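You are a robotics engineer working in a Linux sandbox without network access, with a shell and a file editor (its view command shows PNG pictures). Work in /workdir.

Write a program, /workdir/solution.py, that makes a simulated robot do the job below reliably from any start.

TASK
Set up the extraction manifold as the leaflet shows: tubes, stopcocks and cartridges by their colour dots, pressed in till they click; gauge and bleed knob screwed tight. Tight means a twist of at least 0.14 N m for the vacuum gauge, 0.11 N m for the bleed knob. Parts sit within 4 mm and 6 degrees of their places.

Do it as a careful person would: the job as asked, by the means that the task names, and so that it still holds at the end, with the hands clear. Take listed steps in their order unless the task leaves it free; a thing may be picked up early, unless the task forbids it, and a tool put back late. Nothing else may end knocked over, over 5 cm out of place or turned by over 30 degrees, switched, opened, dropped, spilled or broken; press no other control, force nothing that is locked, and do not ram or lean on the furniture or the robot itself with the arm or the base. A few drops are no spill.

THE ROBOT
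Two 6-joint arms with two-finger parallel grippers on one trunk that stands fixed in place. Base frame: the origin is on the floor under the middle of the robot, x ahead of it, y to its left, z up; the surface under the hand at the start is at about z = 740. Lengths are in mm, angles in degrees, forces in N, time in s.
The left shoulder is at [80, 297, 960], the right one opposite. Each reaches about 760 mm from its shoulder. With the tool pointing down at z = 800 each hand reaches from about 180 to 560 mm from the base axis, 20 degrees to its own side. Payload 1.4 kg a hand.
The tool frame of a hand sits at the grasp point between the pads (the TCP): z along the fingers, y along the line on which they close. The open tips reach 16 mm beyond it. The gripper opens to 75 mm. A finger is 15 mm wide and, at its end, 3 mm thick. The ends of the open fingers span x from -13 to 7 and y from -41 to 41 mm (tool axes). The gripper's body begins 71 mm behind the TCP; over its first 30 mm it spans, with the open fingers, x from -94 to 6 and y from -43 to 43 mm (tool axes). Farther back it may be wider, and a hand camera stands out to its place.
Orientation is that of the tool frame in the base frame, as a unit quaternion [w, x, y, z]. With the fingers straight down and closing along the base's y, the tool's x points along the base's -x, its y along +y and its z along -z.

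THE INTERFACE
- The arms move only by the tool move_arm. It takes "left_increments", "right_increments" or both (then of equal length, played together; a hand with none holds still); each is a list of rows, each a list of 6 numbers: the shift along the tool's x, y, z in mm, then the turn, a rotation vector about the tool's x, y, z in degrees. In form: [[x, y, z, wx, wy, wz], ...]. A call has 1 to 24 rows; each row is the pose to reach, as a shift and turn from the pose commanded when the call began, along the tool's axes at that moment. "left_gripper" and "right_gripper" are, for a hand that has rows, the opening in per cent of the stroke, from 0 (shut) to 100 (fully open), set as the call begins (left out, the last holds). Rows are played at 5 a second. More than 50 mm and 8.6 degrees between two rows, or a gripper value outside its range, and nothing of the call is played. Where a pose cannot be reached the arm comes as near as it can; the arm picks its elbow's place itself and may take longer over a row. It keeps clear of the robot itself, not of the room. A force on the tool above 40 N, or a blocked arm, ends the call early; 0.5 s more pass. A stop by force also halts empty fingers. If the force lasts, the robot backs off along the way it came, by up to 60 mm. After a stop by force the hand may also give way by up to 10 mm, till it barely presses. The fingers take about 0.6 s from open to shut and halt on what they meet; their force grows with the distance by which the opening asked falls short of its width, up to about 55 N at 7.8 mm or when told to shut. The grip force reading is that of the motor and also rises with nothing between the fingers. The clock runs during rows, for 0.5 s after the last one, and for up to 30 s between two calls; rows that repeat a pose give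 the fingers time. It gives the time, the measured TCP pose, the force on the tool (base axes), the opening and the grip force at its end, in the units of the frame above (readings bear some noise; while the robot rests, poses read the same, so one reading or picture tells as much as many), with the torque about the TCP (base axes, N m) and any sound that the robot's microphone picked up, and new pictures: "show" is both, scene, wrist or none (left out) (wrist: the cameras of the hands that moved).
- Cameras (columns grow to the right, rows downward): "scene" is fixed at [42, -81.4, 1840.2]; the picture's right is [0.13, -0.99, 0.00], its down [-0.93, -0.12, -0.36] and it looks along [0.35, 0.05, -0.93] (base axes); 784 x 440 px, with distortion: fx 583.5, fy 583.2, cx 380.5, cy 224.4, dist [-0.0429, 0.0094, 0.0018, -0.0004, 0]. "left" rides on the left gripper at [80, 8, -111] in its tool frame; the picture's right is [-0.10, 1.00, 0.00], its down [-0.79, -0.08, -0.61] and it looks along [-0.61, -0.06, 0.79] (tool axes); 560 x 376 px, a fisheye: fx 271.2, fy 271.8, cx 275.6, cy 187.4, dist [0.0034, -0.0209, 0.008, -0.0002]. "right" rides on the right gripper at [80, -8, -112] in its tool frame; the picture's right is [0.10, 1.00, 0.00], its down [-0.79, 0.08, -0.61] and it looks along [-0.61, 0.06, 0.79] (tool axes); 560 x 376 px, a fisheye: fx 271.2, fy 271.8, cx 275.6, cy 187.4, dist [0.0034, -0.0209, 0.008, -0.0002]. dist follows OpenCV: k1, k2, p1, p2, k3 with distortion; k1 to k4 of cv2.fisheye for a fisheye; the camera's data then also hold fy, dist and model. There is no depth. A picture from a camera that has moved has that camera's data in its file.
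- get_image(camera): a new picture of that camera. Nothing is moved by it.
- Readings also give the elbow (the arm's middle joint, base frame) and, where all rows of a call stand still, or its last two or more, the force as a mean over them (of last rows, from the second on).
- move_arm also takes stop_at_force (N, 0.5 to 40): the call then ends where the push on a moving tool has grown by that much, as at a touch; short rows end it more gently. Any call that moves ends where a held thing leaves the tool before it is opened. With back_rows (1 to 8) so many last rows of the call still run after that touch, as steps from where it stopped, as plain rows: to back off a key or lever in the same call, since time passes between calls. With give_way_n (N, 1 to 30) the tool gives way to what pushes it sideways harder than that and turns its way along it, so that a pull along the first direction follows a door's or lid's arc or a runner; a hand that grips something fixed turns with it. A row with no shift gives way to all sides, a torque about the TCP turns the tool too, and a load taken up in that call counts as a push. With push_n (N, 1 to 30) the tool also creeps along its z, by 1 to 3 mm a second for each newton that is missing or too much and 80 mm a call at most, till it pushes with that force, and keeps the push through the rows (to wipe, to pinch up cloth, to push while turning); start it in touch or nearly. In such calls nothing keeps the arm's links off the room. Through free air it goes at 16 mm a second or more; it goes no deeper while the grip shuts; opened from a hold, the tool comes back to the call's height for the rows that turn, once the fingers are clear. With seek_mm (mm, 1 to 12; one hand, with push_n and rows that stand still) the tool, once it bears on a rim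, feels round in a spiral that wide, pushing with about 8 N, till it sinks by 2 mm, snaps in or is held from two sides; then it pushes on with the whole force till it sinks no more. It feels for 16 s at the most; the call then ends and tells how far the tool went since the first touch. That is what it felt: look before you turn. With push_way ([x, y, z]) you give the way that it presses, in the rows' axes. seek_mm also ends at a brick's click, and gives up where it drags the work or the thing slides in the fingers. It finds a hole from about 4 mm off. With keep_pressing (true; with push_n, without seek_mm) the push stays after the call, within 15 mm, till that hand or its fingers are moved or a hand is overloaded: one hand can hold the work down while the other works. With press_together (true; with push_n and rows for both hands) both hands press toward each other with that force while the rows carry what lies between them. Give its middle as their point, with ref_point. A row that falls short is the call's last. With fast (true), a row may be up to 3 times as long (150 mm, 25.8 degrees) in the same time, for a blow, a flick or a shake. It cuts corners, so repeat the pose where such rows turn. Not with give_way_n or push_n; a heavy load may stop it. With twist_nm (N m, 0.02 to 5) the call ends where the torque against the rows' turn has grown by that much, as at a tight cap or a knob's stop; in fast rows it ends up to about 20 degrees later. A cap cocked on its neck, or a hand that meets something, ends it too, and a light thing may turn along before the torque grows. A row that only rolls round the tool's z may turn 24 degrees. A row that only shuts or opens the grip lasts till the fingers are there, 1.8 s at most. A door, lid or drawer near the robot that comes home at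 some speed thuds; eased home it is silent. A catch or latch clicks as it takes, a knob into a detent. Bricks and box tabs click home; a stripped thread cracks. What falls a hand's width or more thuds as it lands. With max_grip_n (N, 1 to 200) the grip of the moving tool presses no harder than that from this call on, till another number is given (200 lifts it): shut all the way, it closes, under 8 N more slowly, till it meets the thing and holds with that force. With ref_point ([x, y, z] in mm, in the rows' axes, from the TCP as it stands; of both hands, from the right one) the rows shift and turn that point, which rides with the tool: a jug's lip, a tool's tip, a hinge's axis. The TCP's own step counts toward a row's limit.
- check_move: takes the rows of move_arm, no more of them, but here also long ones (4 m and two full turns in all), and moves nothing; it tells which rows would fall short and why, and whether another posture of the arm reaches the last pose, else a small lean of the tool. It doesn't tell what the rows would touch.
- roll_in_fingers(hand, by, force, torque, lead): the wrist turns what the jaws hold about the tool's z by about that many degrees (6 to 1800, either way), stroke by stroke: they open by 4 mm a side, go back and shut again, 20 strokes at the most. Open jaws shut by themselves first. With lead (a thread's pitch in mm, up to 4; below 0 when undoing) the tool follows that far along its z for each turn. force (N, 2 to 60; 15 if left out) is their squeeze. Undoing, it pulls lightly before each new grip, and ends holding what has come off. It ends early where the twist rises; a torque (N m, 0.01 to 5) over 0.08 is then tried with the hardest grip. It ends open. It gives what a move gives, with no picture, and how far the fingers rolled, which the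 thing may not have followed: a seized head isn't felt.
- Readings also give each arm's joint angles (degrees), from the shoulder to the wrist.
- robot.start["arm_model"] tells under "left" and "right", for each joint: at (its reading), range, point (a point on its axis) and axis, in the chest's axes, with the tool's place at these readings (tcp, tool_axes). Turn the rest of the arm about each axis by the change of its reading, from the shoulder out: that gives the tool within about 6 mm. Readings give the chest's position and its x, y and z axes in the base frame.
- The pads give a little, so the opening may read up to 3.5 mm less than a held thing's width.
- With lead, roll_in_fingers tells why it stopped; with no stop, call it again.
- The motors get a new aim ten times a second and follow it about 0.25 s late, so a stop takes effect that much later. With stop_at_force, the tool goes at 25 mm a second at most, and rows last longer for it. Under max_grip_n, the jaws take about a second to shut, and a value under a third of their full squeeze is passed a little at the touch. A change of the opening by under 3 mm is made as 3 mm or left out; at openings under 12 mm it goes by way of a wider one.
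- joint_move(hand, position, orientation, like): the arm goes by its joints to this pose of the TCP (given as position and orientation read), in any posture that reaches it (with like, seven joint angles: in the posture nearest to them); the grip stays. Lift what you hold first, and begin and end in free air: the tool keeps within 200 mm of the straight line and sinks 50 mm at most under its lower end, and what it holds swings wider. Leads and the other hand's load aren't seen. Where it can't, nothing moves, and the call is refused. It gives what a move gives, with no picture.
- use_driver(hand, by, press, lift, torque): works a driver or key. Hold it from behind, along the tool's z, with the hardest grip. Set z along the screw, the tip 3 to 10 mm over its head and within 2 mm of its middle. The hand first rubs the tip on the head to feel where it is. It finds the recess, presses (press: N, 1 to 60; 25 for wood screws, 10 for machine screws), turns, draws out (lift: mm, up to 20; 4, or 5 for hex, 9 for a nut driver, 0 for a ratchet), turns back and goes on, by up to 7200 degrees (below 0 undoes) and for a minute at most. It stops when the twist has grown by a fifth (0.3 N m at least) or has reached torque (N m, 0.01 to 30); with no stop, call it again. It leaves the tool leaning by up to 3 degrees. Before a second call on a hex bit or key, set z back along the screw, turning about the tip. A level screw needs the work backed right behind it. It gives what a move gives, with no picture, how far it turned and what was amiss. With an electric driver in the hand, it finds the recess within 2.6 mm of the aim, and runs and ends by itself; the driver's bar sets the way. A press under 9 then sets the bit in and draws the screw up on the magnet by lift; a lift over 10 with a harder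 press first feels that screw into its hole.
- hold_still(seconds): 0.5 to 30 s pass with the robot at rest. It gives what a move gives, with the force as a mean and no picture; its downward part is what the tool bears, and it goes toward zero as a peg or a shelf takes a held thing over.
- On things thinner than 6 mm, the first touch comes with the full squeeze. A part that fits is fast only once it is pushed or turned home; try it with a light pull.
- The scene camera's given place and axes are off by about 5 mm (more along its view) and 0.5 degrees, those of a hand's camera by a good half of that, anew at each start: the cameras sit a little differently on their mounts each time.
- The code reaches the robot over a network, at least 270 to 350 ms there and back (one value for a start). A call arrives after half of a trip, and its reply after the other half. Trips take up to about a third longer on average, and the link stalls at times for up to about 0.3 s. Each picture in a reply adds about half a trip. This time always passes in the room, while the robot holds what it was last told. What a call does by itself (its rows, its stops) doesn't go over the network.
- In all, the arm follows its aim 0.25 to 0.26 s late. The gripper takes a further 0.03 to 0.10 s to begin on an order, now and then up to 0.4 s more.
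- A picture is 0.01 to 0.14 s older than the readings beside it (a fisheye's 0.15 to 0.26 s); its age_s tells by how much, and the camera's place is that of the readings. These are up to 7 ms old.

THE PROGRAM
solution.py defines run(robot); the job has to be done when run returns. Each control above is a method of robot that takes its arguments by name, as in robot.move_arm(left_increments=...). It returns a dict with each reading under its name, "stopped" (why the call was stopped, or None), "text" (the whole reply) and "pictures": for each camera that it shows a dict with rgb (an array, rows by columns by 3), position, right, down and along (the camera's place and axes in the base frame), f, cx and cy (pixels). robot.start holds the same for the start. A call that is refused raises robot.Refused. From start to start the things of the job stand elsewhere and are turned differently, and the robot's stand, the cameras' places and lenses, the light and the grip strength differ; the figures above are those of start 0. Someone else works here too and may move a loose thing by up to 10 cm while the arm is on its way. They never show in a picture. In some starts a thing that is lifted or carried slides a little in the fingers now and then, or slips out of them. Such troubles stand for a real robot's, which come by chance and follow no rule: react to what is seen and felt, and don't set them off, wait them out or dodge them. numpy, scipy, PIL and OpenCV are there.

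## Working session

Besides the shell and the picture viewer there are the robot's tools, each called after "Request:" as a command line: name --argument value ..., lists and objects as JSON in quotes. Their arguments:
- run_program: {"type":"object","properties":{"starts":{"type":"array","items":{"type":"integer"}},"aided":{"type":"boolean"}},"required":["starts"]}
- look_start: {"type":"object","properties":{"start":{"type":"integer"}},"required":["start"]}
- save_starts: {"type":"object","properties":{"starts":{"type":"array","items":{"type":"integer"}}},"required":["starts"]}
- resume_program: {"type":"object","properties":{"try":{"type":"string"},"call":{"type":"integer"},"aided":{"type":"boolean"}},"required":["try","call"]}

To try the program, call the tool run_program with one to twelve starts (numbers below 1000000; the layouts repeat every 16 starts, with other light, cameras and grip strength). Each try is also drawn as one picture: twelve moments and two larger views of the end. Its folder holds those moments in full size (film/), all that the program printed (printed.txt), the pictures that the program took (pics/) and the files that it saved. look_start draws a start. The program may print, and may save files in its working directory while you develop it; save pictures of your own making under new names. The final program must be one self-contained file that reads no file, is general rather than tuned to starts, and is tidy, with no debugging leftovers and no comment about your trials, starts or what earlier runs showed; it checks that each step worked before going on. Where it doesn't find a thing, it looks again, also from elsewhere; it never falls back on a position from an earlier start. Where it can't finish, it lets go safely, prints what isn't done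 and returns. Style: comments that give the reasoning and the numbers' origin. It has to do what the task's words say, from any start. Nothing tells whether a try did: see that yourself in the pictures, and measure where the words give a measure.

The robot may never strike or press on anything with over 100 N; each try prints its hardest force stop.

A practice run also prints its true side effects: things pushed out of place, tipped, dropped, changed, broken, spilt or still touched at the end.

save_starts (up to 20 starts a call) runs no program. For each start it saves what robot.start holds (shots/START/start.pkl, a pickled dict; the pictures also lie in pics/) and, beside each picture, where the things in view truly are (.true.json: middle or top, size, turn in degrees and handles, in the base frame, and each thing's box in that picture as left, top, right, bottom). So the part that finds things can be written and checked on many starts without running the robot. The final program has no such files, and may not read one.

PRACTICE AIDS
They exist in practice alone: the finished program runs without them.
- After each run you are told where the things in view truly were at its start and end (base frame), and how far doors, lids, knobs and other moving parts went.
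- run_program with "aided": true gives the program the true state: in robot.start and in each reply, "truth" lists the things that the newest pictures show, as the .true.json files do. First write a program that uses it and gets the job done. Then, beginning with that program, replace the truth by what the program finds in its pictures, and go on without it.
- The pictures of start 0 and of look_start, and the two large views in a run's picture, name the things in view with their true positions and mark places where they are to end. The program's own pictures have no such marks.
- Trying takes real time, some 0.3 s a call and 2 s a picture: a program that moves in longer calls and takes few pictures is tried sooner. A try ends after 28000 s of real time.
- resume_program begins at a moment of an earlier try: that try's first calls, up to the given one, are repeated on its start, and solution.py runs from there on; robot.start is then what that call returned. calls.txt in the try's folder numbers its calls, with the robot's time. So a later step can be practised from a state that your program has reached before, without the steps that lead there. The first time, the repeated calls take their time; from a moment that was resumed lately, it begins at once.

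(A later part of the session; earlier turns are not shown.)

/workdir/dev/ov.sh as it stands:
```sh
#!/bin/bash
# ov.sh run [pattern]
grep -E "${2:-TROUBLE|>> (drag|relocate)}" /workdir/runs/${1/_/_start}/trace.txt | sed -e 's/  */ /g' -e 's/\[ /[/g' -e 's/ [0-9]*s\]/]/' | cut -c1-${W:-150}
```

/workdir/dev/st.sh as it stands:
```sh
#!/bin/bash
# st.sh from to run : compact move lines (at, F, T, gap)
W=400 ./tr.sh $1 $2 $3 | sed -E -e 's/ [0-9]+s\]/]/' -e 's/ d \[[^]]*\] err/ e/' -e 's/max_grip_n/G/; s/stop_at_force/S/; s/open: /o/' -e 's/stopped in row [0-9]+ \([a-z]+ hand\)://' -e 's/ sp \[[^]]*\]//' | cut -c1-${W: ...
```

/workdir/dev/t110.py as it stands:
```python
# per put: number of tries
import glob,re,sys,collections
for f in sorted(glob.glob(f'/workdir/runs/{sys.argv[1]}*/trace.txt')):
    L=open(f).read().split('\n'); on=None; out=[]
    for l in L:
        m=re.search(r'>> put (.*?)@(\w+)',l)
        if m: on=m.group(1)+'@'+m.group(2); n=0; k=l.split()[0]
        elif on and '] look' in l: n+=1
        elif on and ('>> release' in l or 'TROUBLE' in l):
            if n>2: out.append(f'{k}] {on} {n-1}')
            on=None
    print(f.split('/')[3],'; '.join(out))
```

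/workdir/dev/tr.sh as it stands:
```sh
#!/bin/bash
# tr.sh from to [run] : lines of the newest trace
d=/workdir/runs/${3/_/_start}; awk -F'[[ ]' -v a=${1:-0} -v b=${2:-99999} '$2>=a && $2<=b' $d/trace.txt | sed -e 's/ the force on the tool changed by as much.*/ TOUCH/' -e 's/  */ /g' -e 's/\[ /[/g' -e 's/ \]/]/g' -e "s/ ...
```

Request:
run_program --starts '[153,154,155,156,157,158,159,160,161,164,167,170]'

```text
start 153: the program ran to its end; ended at 1606 s after 773 calls; force stops 1, the hardest at 40 N; side effects: none; picture: runs/040_start153/film.png
truly, at the start (base frame, mm): manifold rack middle [408.0, -457.0, 794.0], turned -163.0 degrees; manifold lid middle [651.0, -383.0, 761.0], turned -93.0 degrees; red collection tube middle [428.0, 171.0, 794.0], turned -94.0 degrees; yellow collection tube middle [422.0, 87.0, 794.0], turned -94.0 degrees; green collection tube middle [435.0, 255.0, 794.0], turned -94.0 degrees; blue collection tube middle [425.0, 129.0, 794.0], turned -94.0 degrees; purple collection tube middle [432.0, 213.0, 794.0], turned -94.0 degrees; red stopcock middle [326.0, 137.0, 779.0], turned -94.0 degrees; red extraction cartridge middle [384.0, 217.0, 781.0], turned -94.0 degrees; yellow stopcock middle [336.0, 262.0, 779.0], turned -94.0 degrees; yellow extraction cartridge middle [377.0, 133.0, 781.0], turned -94.0 degrees; green stopcock middle [323.0, 95.0, 779.0], turned -94.0 degrees; green extraction cartridge middle [381.0, 175.0, 781.0], turned -94.0 degrees; blue stopcock middle [333.0, 220.0, 779.0], turned -94.0 degrees; blue extraction cartridge middle [374.0, 91.0, 781.0], turned -94.0 degrees; purple stopcock middle [329.0, 178.0, 779.0], turned -94.0 degrees
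truly, at the end (base frame, mm): manifold rack middle [518.0, -107.0, 804.0], turned -83.0 degrees; manifold lid middle [518.0, -107.0, 865.0], turned -83.0 degrees; red collection tube middle [508.0, -18.0, 804.0], turned -59.0 degrees; red stopcock middle [503.0, -19.0, 896.0], turned -81.0 degrees; red extraction cartridge middle [507.0, -19.0, 942.0], turned -127.0 degrees; yellow stopcock middle [508.0, -54.0, 896.0], turned -83.0 degrees; yellow extraction cartridge middle [511.0, -54.0, 942.0], turned -118.0 degrees; green stopcock middle [512.0, -90.0, 896.0], turned -86.0 degrees; green extraction cartridge middle [516.0, -90.0, 942.0], turned -122.0 degrees; blue stopcock middle [517.0, -126.0, 896.0], turned -85.0 degrees; blue extraction cartridge middle [520.0, -125.0, 942.0], turned -123.0 degrees; purple stopcock middle [521.0, -161.0, 896.0], turned -86.0 degrees; purple extraction cartridge middle [524.0, -161.0, 942.0], turned 132.0 degrees; blanking stopper middle [529.0, -197.0, 891.0], turned -138.0 degrees; vacuum gauge middle [420.0, -86.0, 786.0], turned -116.0 degrees; bleed knob middle [428.0, -150.0, 780.0], turned 83.0 degrees
calls 774 real 3112s cpu 109s troubles 0

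start 154: the program ran to its end; ended at 1536 s after 710 calls; force stops 0; side effects: none; picture: runs/040_start154/film.png
truly, at the start (base frame, mm): manifold rack middle [459.0, -393.0, 794.0], turned -92.0 degrees; manifold lid middle [595.0, -300.0, 761.0], turned -109.0 degrees; red collection tube middle [520.0, 315.0, 794.0], turned -84.0 degrees; yellow collection tube middle [529.0, 231.0, 794.0], turned -84.0 degrees; green collection tube middle [512.0, 398.0, 794.0], turned -84.0 degrees; blue collection tube middle [525.0, 273.0, 794.0], turned -84.0 degrees; purple collection tube middle [516.0, 356.0, 794.0], turned -84.0 degrees; red stopcock middle [426.0, 263.0, 779.0], turned -84.0 degrees; red extraction cartridge middle [468.0, 352.0, 781.0], turned -84.0 degrees; yellow stopcock middle [413.0, 388.0, 779.0], turned -84.0 degrees; yellow extraction cartridge middle [477.0, 268.0, 781.0], turned -84.0 degrees; green stopcock middle [430.0, 221.0, 779.0], turned -84.0 degrees; green extraction cartridge middle [472.0, 310.0, 781.0], turned -84.0 degrees; blue stopcock middle [417.0, 346.0, 779.0], turned -84.0 degrees; blue extraction cartridge middle [608.0, 150.0, 749.0], turned 21.0 degrees; purple stopcock middle [421.0, 305.0, 779.0], turned -84.0 degrees
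truly, at the end (base frame, mm): manifold rack middle [540.0, -28.0, 804.0], turned -93.0 degrees; manifold lid middle [540.0, -28.0, 865.0], turned -93.0 degrees; red collection tube middle [543.0, 62.0, 804.0], turned -83.0 degrees; red stopcock middle [541.0, 62.0, 896.0], turned -91.0 degrees; red extraction cartridge middle [545.0, 61.0, 942.0], turned -139.0 degrees; yellow stopcock middle [540.0, 26.0, 896.0], turned -91.0 degrees; yellow extraction cartridge middle [543.0, 26.0, 942.0], turned -133.0 degrees; green stopcock middle [538.0, -10.0, 896.0], turned -90.0 degrees; green extraction cartridge middle [541.0, -10.0, 942.0], turned -128.0 degrees; blue stopcock middle [536.0, -46.0, 896.0], turned -92.0 degrees; blue extraction cartridge middle [540.0, -46.0, 942.0], turned 81.0 degrees; purple stopcock middle [535.0, -82.0, 896.0], turned -93.0 degrees; purple extraction cartridge middle [538.0, -82.0, 942.0], turned -138.0 degrees; blanking stopper middle [536.0, -118.0, 891.0], turned -118.0 degrees; vacuum gauge middle [449.0, 8.0, 786.0], turned -90.0 degrees; bleed knob middle [446.0, -56.0, 780.0], turned -143.0 degrees
calls 711 real 2905s cpu 106s troubles 1

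start 155: the program ran to its end; ended at 2785 s after 1232 calls; force stops 0; side effects: none; picture: runs/040_start155/film.png
truly, at the start (base frame, mm): manifold rack middle [574.0, -339.0, 794.0], turned -90.0 degrees; manifold lid middle [704.0, -312.0, 761.0], turned 100.0 degrees; red collection tube middle [548.0, 265.0, 794.0], turned -96.0 degrees; yellow collection tube middle [538.0, 182.0, 794.0], turned -96.0 degrees; green collection tube middle [557.0, 349.0, 794.0], turned -96.0 degrees; blue collection tube middle [543.0, 224.0, 794.0], turned -96.0 degrees; purple collection tube middle [552.0, 307.0, 794.0], turned -96.0 degrees; red stopcock middle [444.0, 235.0, 779.0], turned -96.0 degrees; red extraction cartridge middle [504.0, 313.0, 781.0], turned -96.0 degrees; yellow stopcock middle [458.0, 360.0, 779.0], turned -96.0 degrees; yellow extraction cartridge middle [495.0, 229.0, 781.0], turned -96.0 degrees; green stopcock middle [440.0, 193.0, 779.0], turned -96.0 degrees; green extraction cartridge middle [500.0, 271.0, 781.0], turned -96.0 degrees; blue stopcock middle [454.0, 318.0, 779.0], turned -96.0 degrees; blue extraction cartridge middle [490.0, 187.0, 781.0], turned -96.0 degrees; purple stopcock middle [449.0, 276.0, 779.0], turned -96.0 degrees
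truly, at the end (base frame, mm): manifold rack middle [560.0, -22.0, 804.0], turned -86.0 degrees; manifold lid middle [558.0, -24.0, 865.0], turned -85.0 degrees; red collection tube middle [553.0, 68.0, 804.0], turned -81.0 degrees; red stopcock middle [547.0, 66.0, 896.0], turned -84.0 degrees; red extraction cartridge middle [552.0, 64.0, 942.0], turned -145.0 degrees; yellow stopcock middle [551.0, 30.0, 896.0], turned -82.0 degrees; yellow extraction cartridge middle [554.0, 29.0, 942.0], turned 108.0 degrees; green stopcock middle [554.0, -6.0, 896.0], turned -84.0 degrees; green extraction cartridge middle [557.0, -6.0, 942.0], turned -141.0 degrees; blue stopcock middle [557.0, -42.0, 896.0], turned -84.0 degrees; blue extraction cartridge middle [560.0, -42.0, 942.0], turned -111.0 degrees; purple stopcock middle [560.0, -78.0, 896.0], turned -85.0 degrees; purple extraction cartridge middle [563.0, -78.0, 942.0], turned 122.0 degrees; blanking stopper middle [566.0, -113.0, 891.0], turned -129.0 degrees; vacuum gauge middle [464.0, 1.0, 786.0], turned -150.0 degrees; bleed knob middle [469.0, -62.0, 780.0], turned 44.0 degrees
calls 1233 real 5614s cpu 299s troubles 11

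start 156: the program ran to its end; ended at 1676 s after 763 calls; force stops 0; side effects: none; picture: runs/040_start156/film.png
truly, at the start (base frame, mm): manifold rack middle [441.0, -376.0, 794.0], turned -81.0 degrees; manifold lid middle [606.0, -191.0, 761.0], turned 98.0 degrees; red collection tube middle [522.0, 210.0, 794.0], turned -64.0 degrees; yellow collection tube middle [559.0, 135.0, 794.0], turned -64.0 degrees; green collection tube middle [484.0, 285.0, 794.0], turned -64.0 degrees; blue collection tube middle [540.0, 172.0, 794.0], turned -64.0 degrees; purple collection tube middle [503.0, 248.0, 794.0], turned -64.0 degrees; red stopcock middle [452.0, 128.0, 779.0], turned -64.0 degrees; red extraction cartridge middle [460.0, 226.0, 781.0], turned -64.0 degrees; yellow stopcock middle [395.0, 241.0, 779.0], turned -64.0 degrees; yellow extraction cartridge middle [497.0, 151.0, 781.0], turned -64.0 degrees; green stopcock middle [470.0, 91.0, 779.0], turned -64.0 degrees; green extraction cartridge middle [479.0, 189.0, 781.0], turned -64.0 degrees; blue stopcock middle [414.0, 203.0, 779.0], turned -64.0 degrees; blue extraction cartridge middle [516.0, 113.0, 781.0], turned -64.0 degrees; purple stopcock middle [433.0, 166.0, 779.0], turned -64.0 degrees
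truly, at the end (base frame, mm): manifold rack middle [479.0, -117.0, 804.0], turned -87.0 degrees; manifold lid middle [479.0, -118.0, 865.0], turned -88.0 degrees; red stopcock middle [473.0, -28.0, 896.0], turned -89.0 degrees; red extraction cartridge middle [476.0, -28.0, 942.0], turned -108.0 degrees; yellow stopcock middle [474.0, -64.0, 896.0], turned -89.0 degrees; yellow extraction cartridge middle [478.0, -64.0, 942.0], turned -87.0 degrees; green stopcock middle [475.0, -100.0, 896.0], turned -90.0 degrees; green extraction cartridge middle [479.0, -100.0, 942.0], turned -138.0 degrees; blue stopcock middle [476.0, -136.0, 896.0], turned -88.0 degrees; blue extraction cartridge middle [480.0, -136.0, 942.0], turned -127.0 degrees; purple stopcock middle [478.0, -172.0, 896.0], turned -90.0 degrees; purple extraction cartridge middle [481.0, -172.0, 942.0], turned 44.0 degrees; blanking stopper middle [482.0, -208.0, 891.0], turned -37.0 degrees; vacuum gauge middle [385.0, -89.0, 786.0], turned 55.0 degrees; bleed knob middle [388.0, -153.0, 780.0], turned 133.0 degrees; gauge holder middle [299.0, -258.0, 748.0], turned -92.0 degrees
calls 764 real 3223s cpu 109s troubles 0

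start 157: the program ran to its end; ended at 1414 s after 689 calls; force stops 0; side effects: none; picture: runs/040_start157/film.png
truly, at the start (base frame, mm): manifold rack middle [407.0, -270.0, 794.0], turned -80.0 degrees; manifold lid middle [566.0, -225.0, 761.0], turned -110.0 degrees; red collection tube middle [461.0, 364.0, 794.0], turned -88.0 degrees; yellow collection tube middle [464.0, 280.0, 794.0], turned -88.0 degrees; blue collection tube middle [462.0, 322.0, 794.0], turned -88.0 degrees; purple collection tube middle [459.0, 406.0, 794.0], turned -88.0 degrees; red stopcock middle [363.0, 318.0, 779.0], turned -88.0 degrees; red extraction cartridge middle [411.0, 404.0, 781.0], turned -88.0 degrees; yellow stopcock middle [358.0, 444.0, 779.0], turned -88.0 degrees; yellow extraction cartridge middle [414.0, 320.0, 781.0], turned -88.0 degrees; green stopcock middle [365.0, 276.0, 779.0], turned -88.0 degrees; green extraction cartridge middle [413.0, 362.0, 781.0], turned -88.0 degrees; blue stopcock middle [360.0, 402.0, 779.0], turned -88.0 degrees; blue extraction cartridge middle [416.0, 278.0, 781.0], turned -88.0 degrees; purple stopcock middle [361.0, 360.0, 779.0], turned -88.0 degrees; purple extraction cartridge middle [428.0, 520.0, 749.0], turned 170.0 degrees
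truly, at the end (base frame, mm): manifold rack middle [461.0, 72.0, 804.0], turned -84.0 degrees; manifold lid middle [459.0, 72.0, 865.0], turned -84.0 degrees; red stopcock middle [445.0, 161.0, 896.0], turned -83.0 degrees; red extraction cartridge middle [449.0, 160.0, 942.0], turned 173.0 degrees; yellow stopcock middle [449.0, 126.0, 896.0], turned -85.0 degrees; yellow extraction cartridge middle [453.0, 126.0, 942.0], turned -146.0 degrees; green stopcock middle [454.0, 90.0, 896.0], turned -82.0 degrees; green extraction cartridge middle [457.0, 90.0, 942.0], turned -140.0 degrees; blue stopcock middle [458.0, 54.0, 896.0], turned -83.0 degrees; blue extraction cartridge middle [461.0, 54.0, 942.0], turned -145.0 degrees; purple stopcock middle [462.0, 18.0, 896.0], turned -83.0 degrees; purple extraction cartridge middle [465.0, 18.0, 942.0], turned 124.0 degrees; blanking stopper middle [469.0, -17.0, 891.0], turned -139.0 degrees; vacuum gauge middle [363.0, 94.0, 786.0], turned -143.0 degrees; bleed knob middle [370.0, 30.0, 780.0], turned -149.0 degrees; impinger bottle middle [475.0, -731.0, 788.0], turned -84.0 degrees
calls 690 real 2712s cpu 94s troubles 0

start 158: the program ran to its end; ended at 1773 s after 815 calls; force stops 0; side effects: none; picture: runs/040_start158/film.png
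truly, at the start (base frame, mm): manifold rack middle [469.0, -501.0, 794.0], turned -71.0 degrees; manifold lid middle [687.0, -449.0, 761.0], turned 46.0 degrees; red collection tube middle [546.0, 224.0, 794.0], turned -88.0 degrees; yellow collection tube middle [549.0, 140.0, 794.0], turned -88.0 degrees; green collection tube middle [542.0, 308.0, 794.0], turned -88.0 degrees; blue collection tube middle [547.0, 182.0, 794.0], turned -88.0 degrees; purple collection tube middle [544.0, 266.0, 794.0], turned -88.0 degrees; red stopcock middle [448.0, 178.0, 779.0], turned -88.0 degrees; red extraction cartridge middle [496.0, 264.0, 781.0], turned -88.0 degrees; yellow stopcock middle [443.0, 304.0, 779.0], turned -88.0 degrees; yellow extraction cartridge middle [499.0, 180.0, 781.0], turned -88.0 degrees; green stopcock middle [450.0, 137.0, 779.0], turned -88.0 degrees; green extraction cartridge middle [498.0, 222.0, 781.0], turned -88.0 degrees; blue stopcock middle [445.0, 262.0, 779.0], turned -88.0 degrees; blue extraction cartridge middle [501.0, 139.0, 781.0], turned -88.0 degrees; purple stopcock middle [446.0, 220.0, 779.0], turned -88.0 degrees
truly, at the end (base frame, mm): manifold rack middle [511.0, -83.0, 804.0], turned -83.0 degrees; manifold lid middle [510.0, -86.0, 865.0], turned -84.0 degrees; red collection tube middle [500.0, 6.0, 804.0], turned -160.0 degrees; red stopcock middle [496.0, 3.0, 896.0], turned -83.0 degrees; red extraction cartridge middle [501.0, 3.0, 942.0], turned -134.0 degrees; yellow stopcock middle [500.0, -33.0, 896.0], turned -84.0 degrees; yellow extraction cartridge middle [504.0, -33.0, 942.0], turned -113.0 degrees; green stopcock middle [504.0, -69.0, 896.0], turned -83.0 degrees; green extraction cartridge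 middle [508.0, -68.0, 942.0], turned -135.0 degrees; blue stopcock middle [508.0, -104.0, 896.0], turned -83.0 degrees; blue extraction cartridge middle [512.0, -104.0, 942.0], turned -134.0 degrees; purple stopcock middle [512.0, -140.0, 896.0], turned -85.0 degrees; purple extraction cartridge middle [515.0, -140.0, 942.0], turned 112.0 degrees; blanking stopper middle [519.0, -176.0, 891.0], turned -104.0 degrees; vacuum gauge middle [413.0, -65.0, 786.0], turned -139.0 degrees; bleed knob middle [421.0, -128.0, 780.0], turned -88.0 degrees
calls 816 real 3359s cpu 126s troubles 3

start 159: the program ran to its end; ended at 2044 s after 1032 calls; force stops 0; side effects: none; picture: runs/040_start159/film.png
truly, at the start (base frame, mm): manifold rack middle [344.0, -433.0, 794.0], turned 95.0 degrees; manifold lid middle [517.0, -518.0, 761.0], turned 87.0 degrees; red collection tube middle [335.0, 123.0, 794.0], turned -122.0 degrees; yellow collection tube middle [290.0, 52.0, 794.0], turned -122.0 degrees; green collection tube middle [379.0, 194.0, 794.0], turned -122.0 degrees; blue collection tube middle [312.0, 88.0, 794.0], turned -122.0 degrees; purple collection tube middle [357.0, 159.0, 794.0], turned -122.0 degrees; red stopcock middle [228.0, 141.0, 779.0], turned -122.0 degrees; red extraction cartridge middle [316.0, 184.0, 781.0], turned -122.0 degrees; yellow stopcock middle [295.0, 247.0, 779.0], turned -122.0 degrees; yellow extraction cartridge middle [272.0, 113.0, 781.0], turned -122.0 degrees; green stopcock middle [206.0, 105.0, 779.0], turned -122.0 degrees; green extraction cartridge middle [294.0, 149.0, 781.0], turned -122.0 degrees; blue stopcock middle [273.0, 212.0, 779.0], turned -122.0 degrees; blue extraction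 cartridge middle [249.0, 78.0, 781.0], turned -122.0 degrees; purple stopcock middle [251.0, 176.0, 779.0], turned -122.0 degrees
truly, at the end (base frame, mm): manifold rack middle [394.0, -180.0, 804.0], turned -92.0 degrees; manifold lid middle [393.0, -181.0, 865.0], turned -92.0 degrees; red collection tube middle [398.0, -90.0, 804.0], turned -92.0 degrees; red stopcock middle [393.0, -91.0, 896.0], turned -93.0 degrees; red extraction cartridge middle [397.0, -92.0, 942.0], turned -162.0 degrees; yellow stopcock middle [392.0, -127.0, 896.0], turned -89.0 degrees; yellow extraction cartridge middle [395.0, -127.0, 942.0], turned -123.0 degrees; green stopcock middle [390.0, -163.0, 896.0], turned -92.0 degrees; green extraction cartridge middle [394.0, -163.0, 942.0], turned -107.0 degrees; blue stopcock middle [389.0, -199.0, 896.0], turned -92.0 degrees; blue extraction cartridge middle [392.0, -199.0, 942.0], turned -106.0 degrees; purple stopcock middle [388.0, -235.0, 896.0], turned -92.0 degrees; purple extraction cartridge middle [391.0, -235.0, 942.0], turned 12.0 degrees; blanking stopper middle [390.0, -271.0, 891.0], turned -122.0 degrees; vacuum gauge middle [300.0, -145.0, 786.0], turned 23.0 degrees; bleed knob middle [298.0, -209.0, 780.0], turned -20.0 degrees
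calls 1033 real 3875s cpu 111s troubles 3

start 160: the program ran to its end; ended at 1658 s after 748 calls; force stops 0; side effects: none; picture: runs/040_start160/film.png
truly, at the start (base frame, mm): manifold rack middle [443.0, -416.0, 794.0], turned -66.0 degrees; manifold lid middle [598.0, -369.0, 761.0], turned -98.0 degrees; red collection tube middle [439.0, 209.0, 794.0], turned -87.0 degrees; yellow collection tube middle [444.0, 125.0, 794.0], turned -87.0 degrees; green collection tube middle [434.0, 293.0, 794.0], turned -87.0 degrees; blue collection tube middle [441.0, 167.0, 794.0], turned -87.0 degrees; purple collection tube middle [436.0, 251.0, 794.0], turned -87.0 degrees; red stopcock middle [342.0, 161.0, 779.0], turned -87.0 degrees; red extraction cartridge middle [388.0, 248.0, 781.0], turned -87.0 degrees; yellow stopcock middle [335.0, 287.0, 779.0], turned -87.0 degrees; yellow extraction cartridge middle [393.0, 164.0, 781.0], turned -87.0 degrees; green stopcock middle [345.0, 119.0, 779.0], turned -87.0 degrees; green extraction cartridge middle [391.0, 206.0, 781.0], turned -87.0 degrees; blue stopcock middle [337.0, 245.0, 779.0], turned -87.0 degrees; blue extraction cartridge middle [396.0, 123.0, 781.0], turned -87.0 degrees; purple stopcock middle [340.0, 203.0, 779.0], turned -87.0 degrees
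truly, at the end (base frame, mm): manifold rack middle [469.0, -84.0, 804.0], turned -86.0 degrees; manifold lid middle [467.0, -85.0, 865.0], turned -86.0 degrees; red stopcock middle [458.0, 5.0, 896.0], turned -86.0 degrees; red extraction cartridge middle [462.0, 4.0, 942.0], turned -135.0 degrees; yellow stopcock middle [460.0, -31.0, 896.0], turned -85.0 degrees; yellow extraction cartridge middle [464.0, -31.0, 942.0], turned -117.0 degrees; green stopcock middle [462.0, -67.0, 896.0], turned -86.0 degrees; green extraction cartridge middle [466.0, -67.0, 942.0], turned -137.0 degrees; blue stopcock middle [465.0, -103.0, 896.0], turned -86.0 degrees; blue extraction cartridge middle [468.0, -102.0, 942.0], turned -137.0 degrees; purple stopcock middle [467.0, -139.0, 896.0], turned -85.0 degrees; purple extraction cartridge middle [471.0, -138.0, 942.0], turned 156.0 degrees; blanking stopper middle [473.0, -174.0, 891.0], turned -121.0 degrees; vacuum gauge middle [373.0, -60.0, 786.0], turned -16.0 degrees; bleed knob middle [377.0, -124.0, 780.0], turned -28.0 degrees; gauge holder middle [308.0, -286.0, 748.0], turned -85.0 degrees
calls 749 real 3149s cpu 104s troubles 1

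start 161: the program ran to its end; ended at 2266 s after 1139 calls; force stops 0; side effects: none; picture: runs/040_start161/film.png
truly, at the start (base frame, mm): manifold rack middle [404.0, -276.0, 794.0], turned 4.0 degrees; manifold lid middle [564.0, -378.0, 761.0], turned -172.0 degrees; red collection tube middle [377.0, 203.0, 794.0], turned -95.0 degrees; yellow collection tube middle [369.0, 119.0, 794.0], turned -95.0 degrees; green collection tube middle [385.0, 286.0, 794.0], turned -95.0 degrees; blue collection tube middle [373.0, 161.0, 794.0], turned -95.0 degrees; purple collection tube middle [381.0, 245.0, 794.0], turned -95.0 degrees; red stopcock middle [275.0, 170.0, 779.0], turned -95.0 degrees; red extraction cartridge middle [334.0, 249.0, 781.0], turned -95.0 degrees; yellow stopcock middle [287.0, 296.0, 779.0], turned -95.0 degrees; yellow extraction cartridge middle [326.0, 166.0, 781.0], turned -95.0 degrees; green stopcock middle [271.0, 129.0, 779.0], turned -95.0 degrees; green extraction cartridge middle [330.0, 207.0, 781.0], turned -95.0 degrees; blue stopcock middle [283.0, 254.0, 779.0], turned -95.0 degrees; blue extraction cartridge middle [322.0, 124.0, 781.0], turned -95.0 degrees; purple stopcock middle [279.0, 212.0, 779.0], turned -95.0 degrees
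truly, at the end (base frame, mm): manifold rack middle [405.0, -88.0, 804.0], turned -86.0 degrees; manifold lid middle [406.0, -89.0, 865.0], turned -86.0 degrees; red collection tube middle [399.0, 1.0, 804.0], turned -161.0 degrees; red stopcock middle [397.0, 0.0, 896.0], turned -84.0 degrees; red extraction cartridge middle [400.0, 0.0, 942.0], turned -160.0 degrees; yellow stopcock middle [399.0, -36.0, 896.0], turned -85.0 degrees; yellow extraction cartridge middle [403.0, -35.0, 942.0], turned -135.0 degrees; green extraction cartridge middle [405.0, -71.0, 942.0], turned -145.0 degrees; blue extraction cartridge middle [407.0, -107.0, 942.0], turned -70.0 degrees; purple extraction cartridge middle [409.0, -143.0, 942.0], turned 117.0 degrees; vacuum gauge middle [310.0, -63.0, 786.0], turned 64.0 degrees; bleed knob middle [314.0, -127.0, 780.0], turned 101.0 degrees; gauge holder middle [238.0, -285.0, 748.0], turned -86.0 degrees; impinger bottle middle [389.0, -892.0, 788.0], turned -86.0 degrees; impinger head middle [504.0, -889.0, 812.0], turned 4.0 degrees; cartridge holder middle [328.0, 186.0, 755.0], turned -95.0 degrees
calls 1140 real 4344s cpu 109s troubles 2

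start 164: the program ran to its end; ended at 1691 s after 782 calls; force stops 0; side effects: none; picture: runs/040_start164/film.png
truly, at the start (base frame, mm): manifold rack middle [405.0, -302.0, 794.0], turned -91.0 degrees; manifold lid middle [579.0, -323.0, 761.0], turned 62.0 degrees; red collection tube middle [465.0, 335.0, 794.0], turned -81.0 degrees; yellow collection tube middle [478.0, 252.0, 794.0], turned -81.0 degrees; green collection tube middle [452.0, 418.0, 794.0], turned -81.0 degrees; blue collection tube middle [471.0, 294.0, 794.0], turned -81.0 degrees; purple collection tube middle [458.0, 377.0, 794.0], turned -81.0 degrees; red stopcock middle [373.0, 279.0, 779.0], turned -81.0 degrees; red extraction cartridge middle [411.0, 369.0, 781.0], turned -81.0 degrees; yellow stopcock middle [354.0, 403.0, 779.0], turned -81.0 degrees; yellow extraction cartridge middle [424.0, 286.0, 781.0], turned -81.0 degrees; green stopcock middle [380.0, 237.0, 779.0], turned -81.0 degrees; green extraction cartridge middle [417.0, 328.0, 781.0], turned -81.0 degrees; blue stopcock middle [360.0, 362.0, 779.0], turned -81.0 degrees; blue extraction cartridge middle [430.0, 245.0, 781.0], turned -81.0 degrees; purple stopcock middle [367.0, 320.0, 779.0], turned -81.0 degrees
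truly, at the end (base frame, mm): manifold rack middle [509.0, 7.0, 804.0], turned -91.0 degrees; manifold lid middle [506.0, 5.0, 865.0], turned -91.0 degrees; red collection tube middle [511.0, 96.0, 804.0], turned 179.0 degrees; red stopcock middle [504.0, 95.0, 896.0], turned -89.0 degrees; red extraction cartridge middle [508.0, 94.0, 942.0], turned -152.0 degrees; yellow stopcock middle [504.0, 59.0, 896.0], turned -89.0 degrees; yellow extraction cartridge middle [508.0, 59.0, 942.0], turned -141.0 degrees; green stopcock middle [503.0, 23.0, 896.0], turned -91.0 degrees; green extraction cartridge middle [507.0, 23.0, 942.0], turned -151.0 degrees; blue stopcock middle [503.0, -13.0, 896.0], turned -90.0 degrees; blue extraction cartridge middle [506.0, -13.0, 942.0], turned -142.0 degrees; purple stopcock middle [502.0, -49.0, 896.0], turned -90.0 degrees; purple extraction cartridge middle [505.0, -49.0, 942.0], turned 175.0 degrees; blanking stopper middle [505.0, -85.0, 891.0], turned -116.0 degrees; vacuum gauge middle [414.0, 40.0, 786.0], turned 164.0 degrees; bleed knob middle [413.0, -24.0, 780.0], turned -130.0 degrees
calls 783 real 3189s cpu 120s troubles 3

start 167: the program ran to its end; ended at 1806 s after 870 calls; force stops 0; side effects: none; picture: runs/040_start167/film.png
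truly, at the start (base frame, mm): manifold rack middle [265.0, -474.0, 794.0], turned 167.0 degrees; manifold lid middle [463.0, -386.0, 761.0], turned -85.0 degrees; red collection tube middle [376.0, 185.0, 794.0], turned -117.0 degrees; yellow collection tube middle [338.0, 110.0, 794.0], turned -117.0 degrees; green collection tube middle [414.0, 260.0, 794.0], turned -117.0 degrees; blue collection tube middle [357.0, 147.0, 794.0], turned -117.0 degrees; purple collection tube middle [395.0, 222.0, 794.0], turned -117.0 degrees; red stopcock middle [268.0, 192.0, 779.0], turned -117.0 degrees; red extraction cartridge middle [352.0, 244.0, 781.0], turned -117.0 degrees; yellow stopcock middle [325.0, 305.0, 779.0], turned -117.0 degrees; yellow extraction cartridge middle [314.0, 169.0, 781.0], turned -117.0 degrees; green stopcock middle [250.0, 155.0, 779.0], turned -117.0 degrees; green extraction cartridge middle [333.0, 206.0, 781.0], turned -117.0 degrees; blue stopcock middle [306.0, 267.0, 779.0], turned -117.0 degrees; blue extraction cartridge middle [295.0, 131.0, 781.0], turned -117.0 degrees; purple stopcock middle [287.0, 230.0, 779.0], turned -117.0 degrees
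truly, at the end (base frame, mm): manifold rack middle [415.0, -122.0, 804.0], turned -92.0 degrees; manifold lid middle [414.0, -121.0, 865.0], turned -92.0 degrees; red stopcock middle [413.0, -31.0, 896.0], turned -90.0 degrees; red extraction cartridge middle [417.0, -32.0, 942.0], turned -158.0 degrees; yellow stopcock middle [412.0, -67.0, 896.0], turned -91.0 degrees; yellow extraction cartridge middle [415.0, -67.0, 942.0], turned -97.0 degrees; green stopcock middle [411.0, -103.0, 896.0], turned -93.0 degrees; green extraction cartridge middle [414.0, -103.0, 942.0], turned -93.0 degrees; blue stopcock middle [410.0, -139.0, 896.0], turned -92.0 degrees; blue extraction cartridge middle [413.0, -139.0, 942.0], turned -102.0 degrees; purple stopcock middle [409.0, -175.0, 896.0], turned -93.0 degrees; purple extraction cartridge middle [412.0, -175.0, 942.0], turned -147.0 degrees; blanking stopper middle [411.0, -211.0, 891.0], turned -166.0 degrees; vacuum gauge middle [322.0, -85.0, 786.0], turned 130.0 degrees; bleed knob middle [320.0, -149.0, 780.0], turned 16.0 degrees; gauge holder middle [227.0, -298.0, 748.0], turned -92.0 degrees
calls 871 real 3425s cpu 90s troubles 0

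start 170: the program ran to its end; ended at 1621 s after 761 calls; force stops 0; side effects: none; picture: runs/040_start170/film.png
truly, at the start (base frame, mm): manifold rack middle [459.0, -393.0, 794.0], turned -92.0 degrees; manifold lid middle [595.0, -300.0, 761.0], turned -109.0 degrees; red collection tube middle [520.0, 315.0, 794.0], turned -84.0 degrees; yellow collection tube middle [529.0, 231.0, 794.0], turned -84.0 degrees; green collection tube middle [512.0, 398.0, 794.0], turned -84.0 degrees; blue collection tube middle [525.0, 273.0, 794.0], turned -84.0 degrees; purple collection tube middle [516.0, 356.0, 794.0], turned -84.0 degrees; red stopcock middle [426.0, 263.0, 779.0], turned -84.0 degrees; red extraction cartridge middle [468.0, 351.0, 781.0], turned -84.0 degrees; yellow stopcock middle [413.0, 388.0, 779.0], turned -84.0 degrees; yellow extraction cartridge middle [477.0, 268.0, 781.0], turned -84.0 degrees; green stopcock middle [430.0, 221.0, 779.0], turned -84.0 degrees; green extraction cartridge middle [473.0, 310.0, 781.0], turned -84.0 degrees; blue stopcock middle [417.0, 346.0, 779.0], turned -84.0 degrees; blue extraction cartridge middle [608.0, 150.0, 749.0], turned 21.0 degrees; purple stopcock middle [422.0, 304.0, 779.0], turned -84.0 degrees
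truly, at the end (base frame, mm): manifold rack middle [539.0, -27.0, 804.0], turned -92.0 degrees; manifold lid middle [540.0, -29.0, 865.0], turned -92.0 degrees; red collection tube middle [542.0, 62.0, 804.0], turned -82.0 degrees; red stopcock middle [540.0, 61.0, 896.0], turned -91.0 degrees; red extraction cartridge middle [543.0, 61.0, 942.0], turned -143.0 degrees; yellow stopcock middle [539.0, 25.0, 896.0], turned -93.0 degrees; yellow extraction cartridge middle [543.0, 25.0, 942.0], turned -128.0 degrees; green stopcock middle [538.0, -11.0, 896.0], turned -92.0 degrees; green extraction cartridge middle [541.0, -11.0, 942.0], turned -138.0 degrees; blue stopcock middle [536.0, -47.0, 896.0], turned -93.0 degrees; blue extraction cartridge middle [540.0, -47.0, 942.0], turned 82.0 degrees; purple stopcock middle [535.0, -83.0, 896.0], turned -92.0 degrees; purple extraction cartridge middle [538.0, -83.0, 942.0], turned -138.0 degrees; blanking stopper middle [537.0, -119.0, 891.0], turned -118.0 degrees; vacuum gauge middle [449.0, 6.0, 786.0], turned -90.0 degrees; bleed knob middle [446.0, -58.0, 780.0], turned -147.0 degrees
calls 762 real 3063s cpu 106s troubles 0
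```

```bash
cd /workdir/dev; for r in 155 158 159 161 164 160 154; do echo "== $r"; grep TROUBLE ../runs/040_start$r/trace.txt | cut -c1-120; done; python t110.py 040; python t140.py 040
```

```text
== 155
[74 421s] TROUBLE the gauge was not seen where it had been
[770 3026s] TROUBLE the yellow cartridge slipped out
[873 3460s] TROUBLE the yellow cartridge does not go in
[1035 4509s] TROUBLE the tray is not to be seen
[1103 4992s] TROUBLE no hand can look there
[1103 4992s] TROUBLE no hand can look there
[1103 4992s] TROUBLE no hand can look there
[1103 4992s] TROUBLE no hand can look there
[1104 5007s] TROUBLE the yellow cartridge slipped out
[1137 5132s] TROUBLE no hand can look there
[1165 5271s] TROUBLE the tray is not to be seen
== 158
[71 402s] TROUBLE the gauge was not seen where it had been
[87 467s] TROUBLE the gauge was not seen where it had been
[117 572s] TROUBLE the gauge is not quite where it seemed
== 159
[212 888s] TROUBLE the left arm falls short
[484 1755s] TROUBLE the rack slipped out
[492 1775s] TROUBLE the rack was not seen where it had been
== 161
[282 1137s] TROUBLE the knob does not go in
[581 2024s] TROUBLE the rack was not seen where it had been
== 164
[80 434s] TROUBLE the gauge was not seen where it had been
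[369 1673s] TROUBLE the purple cartridge was not seen where it had been
[390 1758s] TROUBLE the purple cartridge lies badly in the hand
== 160
[205 1090s] TROUBLE the fingers slipped off the knob
== 154
[209 1064s] TROUBLE the rack was not seen where it had been
040_start153 [463] blue stopcock@tray 2
040_start154 
040_start155 [106] gauge@tank 2; [780] yellow cartridge@tray 13; [875] yellow cartridge@tray 56; [1035] yellow cartridge@tray 28
040_start156 
040_start157 
040_start158 [648] purple cartridge@lid 2
040_start159 
040_start160 
040_start161 [181] knob@tank 10; [302] knob@tank 3
040_start164 [91] gauge@tank 2
040_start167 [539] purple stopcock@tray 2
040_start170 [216] rack@tank 8
133 61
040_start158 648 purple cartridge looks 3 [-1.7 -1.4  0.3 -0.7 -5.   0. ] gap 16.8 nolid 0 
040_start167 570 purple stopcock looks 2 [-3.3  0.2 -1.9 -0.4 -0.7 -0.4] gap 10.1 nolid 0 
040_start167 777 green cartridge looks 2 [ 2.5  0.1  3.  -0.7  1.4  0. ] gap 17.6 nolid 0 
```

```bash
cd /workdir/dev; grep -n -i "stopped\|above 40\|force on the tool" ../runs/040_start153/trace.txt | grep -v stop_at_force | cut -c1-260 | head
```

```text
461:[342 1558s] l 1 d [-3.4 -1.2  4.9] err [-3.2 -2.6  4.8] 1.1 at [358.5 348.5 763.7] F [-1.  -0.3  0.2] T [ 2  1 -1] gap 14.6 {'max_grip_n': 200, 'open': 0.0} stopped in row 1 (left hand): the force on the tool passed its limit at 40 N (the readings are from
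```

```bash
cd /workdir/dev; W=200 ./st.sh 332 346 040_153; echo; W=190 ./ov.sh 040_155 | sed -n '/\[7[5-9][0-9] /,$p' | head -90
```

```text
[332] r 1 e [0.9 -0.9 1.4] 0.2 at [502.1 -24.9 849.6] F [-2.4 -1.4 -0.4] T [2 -2 -3] gap 14.4 
[333] r 1 e [1.5 0.5 1.5] 0.3 at [503.3 -24.4 849.7] F [0.4 -0.5 0.7] T [4 0 0] gap 32.3 {o32.0}
[334] r 9 e [-0. 0.4 1.8] 0.2 at [503.2 -23.9 922.4] F [-1.1 -0.3 -0.4] T [1 -1 -2] gap 32.3 
[334] >> seize purple cartridge@bench[322.6 319.8 747.3] left lean60 tilt0 h45
[335] r 23 e [-1.7 -0.8 -2.4] 0.7 at [363.5 -513.3 974.1] F [2.3 -0.8 0.7] T [2 3 0] gap 32.3 
[336] r 9 e [0.4 -0.7 -3.1] 0.5 at [276.5 -558.1 973.6] F [0.9 -1.1 1.1] T [3 0 2] gap 32.3 
[337] l 16 e [0.2 2.9 1.1] 0.3 at [361.9 353.9 790.3] F [-0.5 -0.1 -0.6] T [-4 2 -2] gap 37.0 {o37.0}
[338] look l d [-0. -0.3 0.2 -0.1 -0.1 0.1] tray:151/86 purple_cartridge:53/100
[339] l 3 e [0.1 -0.5 0.8] 0.5 at [361.8 350.4 777.7] F [-0.1 0.3 0.4] T [0 1 0] gap 37.0 
[340] look l d [0.5 -0.1 -0.1 -0. -0. 0.] tray:126/86 purple_cartridge:51/96
[341] l 5 e [0.2 -1.4 -0.1] 0.2 at [361.9 349.6 758.8] F [0.5 -0.2 -0.1] T [3 0 -1] gap 37.0 {S: 6}
[342] l 1 e [-3.2 -2.6 4.8] 1.1 at [358.5 348.5 763.7] F [-1. -0.3 0.2] T [2 1 -1] gap 14.6 {G: 200, o0.0}  the force on the tool passed its limit at 40 N (the readings are from after the stop); the c
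[343] l 4 e [0.1 0.9 -1.8] 0.4 at [358.7 348.9 791.9] F [0.9 -0.4 -1.1] T [-2 -3 2] gap 14.6 
[343] >> put purple cartridge@tray[-105. 48. 4.]
[344] l 13 e [-0.6 -0.7 -3.4] 0.1 at [381.6 381.9 803.5] F [1.1 0.4 -0.9] T [2 3 0] gap 14.6 
[345] l 13 e [0.3 0. -0.1] 0.2 at [478.9 309.8 859.5] F [0.5 0.5 -1.1] T [3 0 0] gap 14.6 
[346] l 6 e [-0.5 -0. 0.5] 0.6 at [421.5 253.2 835.] F [0.9 0. -0.3] T [0 2 -2] gap 14.6 
```

```bash
cd /workdir/dev; cat ov.sh; W=200 ./st.sh 748 800 040_155
```

```text
#!/bin/bash
# ov.sh run [pattern]
grep -E "${2:-TROUBLE|>> (drag|relocate)}" /workdir/runs/${1/_/_start}/trace.txt | sed -e 's/  */ /g' -e 's/\[ /[/g' -e 's/ [0-9]*s\]/]/' | cut -c1-${W:-150}
[748] l 2 e [11.7 -7.7 16.4] 4.6 at [559.1 -3.9 958.9] F [-0.9 0.4 6.] T [-2 -2 -4] gap 18.2 
[749] l 2 e [23.3 -15.4 27.2] 8.6 at [557.7 -2.6 955.6] F [0.1 -1.2 12.9] T [-1 -5 2] gap 18.2 
[750] l 2 e [27.1 -18.4 30.7] 9.7 at [557.7 -2.4 954.1] F [-0.5 0.6 12.1] T [-8 -6 -4] gap 18.2 
[751] l 2 e [37.7 -26.6 39.] 13.5 at [556.8 -1.6 951.] F [1.2 0.3 17.1] T [-8 -8 -4] gap 18.2 
[752] l 2 e [40.5 -31.4 40.3] 14.7 at [556. 0.2 945.7] F [1.5 -1.5 17.9] T [-15 -13 0] gap 18.2 heard: snap
[753] l 2 e [45.3 -35. 44.9] 16.2 at [556.1 0.5 943.] F [0.4 -0.7 23.4] T [-10 -7 1] gap 18.2 
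[754] l 2 e [25.9 -19.7 31.4] 9.9 at [557.6 -1.3 949.1] F [-0.9 0. 16.8] T [0 -2 -2] gap 18.2 
[755] l 2 e [12.5 -6.1 14.4] 4.1 at [558.6 -3.9 953.1] F [0.1 0.6 9.9] T [6 5 2] gap 18.2 
[756] l 2 e [-1.1 1.8 -2.9] 0.8 at [559.7 -4.7 955.4] F [1.3 0. 1.3] T [2 5 -3] gap 18.2 
[756] offset [0.2 -0.3 1.2]
[756] offset [0.2 -0.3 1.2]
[756] >> release off [0.2 -0.3 1.2] tilt 0.5
[757] l 1 e [0.4 1.2 -0.1] 0.2 at [559.4 -4.7 955.3] F [2. -0.8 3.4] T [7 7 1] gap 18.2 
[758] l 1 e [0.3 1.3 -1.] 0.2 at [559.3 -4.6 954.4] F [0.4 -0.4 0.4] T [-1 -2 0] gap 37.0 {o37.0}
[759] l 7 e [1.3 -0.7 1.5] 0.2 at [560.5 -5.3 1006.5] F [-1.9 1. -1.6] T [1 2 0] gap 37.0 
[759] CHECKPOINT fit_on_lid yellow cartridge
[759] >> seize yellow cartridge@tray[21. -0. 4.] left lean45 tilt0 h45
[760] l 5 e [-0.8 -0.4 -0.1] 0.3 at [514.9 21.6 1041.5] F [2.1 -1.6 1.] T [-2 1 2] gap 37.0 
[761] l 15 e [-0.5 -1.2 1.5] 0.5 at [494.7 227.8 844.5] F [-2. -0.5 0.2] T [-1 0 -1] gap 37.0 {o37.0}
[762] look l d [0.2 0.6 -0.5 0.1 -0.1 -0.] lid:219/68 tank:24/86 tray:90/97 leaflet:33/62
[763] l 3 e [0.3 0.2 0.6] 0.3 at [495.2 228.9 834.5] F [0.2 -0.9 0.6] T [-2 1 -3] gap 37.0 
[764] l 4 e [0.1 0.2 -0.4] 0.3 at [495. 229.2 810.4] F [-0.1 0.9 1.5] T [-1 4 1] gap 37.0 
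[765] l 5 e [0.1 0.9 0.3] 0.4 at [495. 229.8 793.1] F [-0.2 0.3 1.3] T [-2 3 2] gap 37.0 {S: 6}
[766] l 1 e [-0.4 0.3 -0.5] 0.3 at [494.6 230. 792.3] F [-0.2 0. 0.5] T [4 -2 3] gap 18.2 {G: 200, o0.0}
[767] l 6 e [0.6 -0. -0.7] 0.1 at [495.2 229.6 832.6] F [-0.2 0.2 -1.2] T [-1 -4 -3] gap 18.2 
[767] >> put yellow cartridge@lid[-54. 0. 62.]
[768] l 6 e [0.3 0.1 -0.3] 0.5 at [552. 286.3 847.3] F [-0.8 -0.4 -0.4] T [1 7 0] gap 18.2 
[769] l 6 e [1.1 -0.4 1.] 0.6 at [616.4 349.4 848.5] F [-1.4 0. 0.] T [-1 -1 -2] gap 18.2 
[770] TROUBLE the yellow cartridge slipped out
[770] >> relocate yellow cartridge
[770] >> inspect yellow cartridge [629.4 280.9] missed 0
[771] l 8 e [-0.6 -0.4 0.6] 0.3 at [594.6 281.7 854.6] F [2.3 0.6 -0.4] T [1 -1 -5] gap 75.0 {o75.0}
[772] look l d [0.4 0.8 0.1 -0. -0. -0.] tray:36/97 leaflet:52/84
[772] scan yellow cartridge 772 30/85@617,322^0.5 26/78@608,326^0.6 3/42@593,337^0.0
[772] found yellow cartridge in 772 30 0.85 [641. 311.6 739.2] [-0.8 0.3 0.5] 157.0
[772] look l d [-0.2 0.2 0.3 0. -0. 0.] tray:36/97 leaflet:52/84 yellow_cartridge:44/94
[772] >> seize yellow cartridge@bench[642.6 311.6 737.9] left lean-25 tilt0 h45
[773] l 7 e [-0.7 0.2 -1.3] 0.4 at [602.6 326.8 810.9] F [2.2 1.1 0.5] T [-1 6 2] gap 37.0 {o37.0}
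[774] look l d [0.1 0.2 0.6 0. 0. 0.] tray:73/100 leaflet:51/93 yellow_cartridge:21/60
[775] l 2 e [1.3 0.2 2.1] 0.4 at [602.7 326.3 808.5] F [-1. -0.3 -0.8] T [2 2 0] gap 37.0 
[776] l 4 e [-0.9 0.3 -0.1] 0.2 at [600.5 326. 787.] F [-1.7 0.1 1.1] T [-1 2 0] gap 37.0 
[777] look l d [-0.6 0.3 -0.4 -0. -0. 0.] tray:58/84 leaflet:48/91 yellow_cartridge:24/60
[778] l 5 e [-0.2 0.1 0.8] 0.4 at [601.2 325.9 770.] F [0.4 0.4 0.3] T [-3 3 0] gap 37.0 {S: 6}
[779] l 1 e [-0.3 -0.7 -0.2] 0.4 at [601.1 325.1 769.] F [-0.6 0.7 -0.1] T [-1 4 -2] gap 13.7 {G: 200, o0.0}
[780] l 4 e [0.9 -0.7 -2.1] 0.3 at [602. 324.4 796.8] F [0.5 1.2 0.1] T [1 -2 -1] gap 13.7 
[780] >> put yellow cartridge@tray[-21. 0. 4.]
[781] l 4 e [1.2 0.2 -1.4] 0.0 at [603.2 324.5 830.4] F [1. 0.4 0.2] T [0 1 3] gap 13.7 
[782] l 12 e [-1.4 -0.5 -0.9] 0.3 at [512.7 216.8 859.7] F [-0.3 -0.8 -0.5] T [0 2 -1] gap 13.7 
[783] l 13 e [0.4 -0.1 1.1] 0.5 at [505.4 266.9 836.8] F [-1. 0.5 0.3] T [-1 2 1] gap 13.7 
[784] look l d [0.8 0.7 0.2 -0.1 -0. -0.1] tray:68/85 leaflet:34/100 HELD [1.5 -0.2 0. 0.3 5.2 -0.] 32 0.97
[785] l 20 e [-0.1 1.6 -0.] 0.6 at [421.6 190.4 850.5] F [1.2 -0.1 0.2] T [1 -3 1] gap 13.7 
[786] l 20 e [0.1 1.1 0.5] 0.2 at [504.1 265.3 836.1] F [-1.7 -1. 0.3] T [-3 -3 4] gap 13.7 
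[787] look l d [-0.1 -0.2 0.5 -0. -0. 0.1] tray:54/93 leaflet:39/100 HELD [-0.2 -0.3 -0.4 -2.6 3.7 0.] 35 0.9
[788] l 4 e [-0.4 -0.7 -1.5] 0.6 at [502.5 265.2 831.3] F [-0.4 -0.1 -1.4] T [3 -1 3] gap 13.7 
[789] look l d [-0.3 -0.1 0.1 0. -0. -0.] tray:53/100 leaflet:33/100 HELD [-0. 0. -0. -0.1 0.2 0.] 23 0.96
[790] l 3 e [-0.6 -0.6 1.6] 0.3 at [502.2 265.2 828.] F [-0.8 1.1 0.3] T [-2 -1 2] gap 13.7 {S: 8}
[791] l 3 e [0.9 -2. 3.2] 0.5 at [503.7 264.4 827.1] F [0.9 -0.9 2.7] T [16 -6 -4] gap 13.7 {S: 8}
[791] offset [0.8 -1.8 32.2]
[792] l 3 e [0.5 -1.3 3.4] 1.1 at [503.3 264.6 826.8] F [-0.3 -0.8 5.1] T [17 -5 -3] gap 13.7 {S: 8}
[792] offset [0.6 -2.2 31.9]
[793] l 3 e [-0.2 -1.1 3.4] 1.2 at [502.5 264.1 826.4] F [0.2 -0.5 5.5] T [26 -5 -5] gap 13.7 {S: 8}
[793] offset [0.1 -2.7 31.4]
[794] l 18 e [1.9 -3.8 37.3] 2.6 at [504.5 261.9 828.2] F [0.1 0.1 0.8] T [-3 0 -1] gap 13.7 {S: 6}  TOUCH
[795] l 19 e [2.7 -6.4 38.7] 4.8 at [505.1 258.4 829.6] F [0.7 1.6 1.6] T [1 0 -1] gap 13.7 {S: 11}  TOUCH
[795] offset [2.7 -11.5 34.6]
[795] offset [2.7 -11.5 34.6]
[796] l 2 e [0.1 -0.9 -3.5] 1.1 at [505.2 256.9 831.5] F [0.7 0.8 -1.2] T [0 2 2] gap 13.7 
[797] l 23 e [0. -1.2 -0.4] 1.1 at [477.7 204. 845.] F [-1.7 0.4 -0.6] T [2 -2 -1] gap 13.7 
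[798] l 2 e [0.5 -1.1 -0.2] 0.8 at [478.8 203.6 846.4] F [2.5 -0.3 -0.1] T [-1 2 0] gap 13.7 
[799] l 23 e [-1.1 -0.6 -1.6] 1.0 at [506.7 272. 834.2] F [1. -1.1 -1.] T [-1 0 1] gap 13.7 
[800] l 1 e [-1. -0.4 -1.6] 0.7 at [506.7 272.2 834.3] F [-0.9 -0.3 -1.1] T [1 -1 -2] gap 13.7 
```

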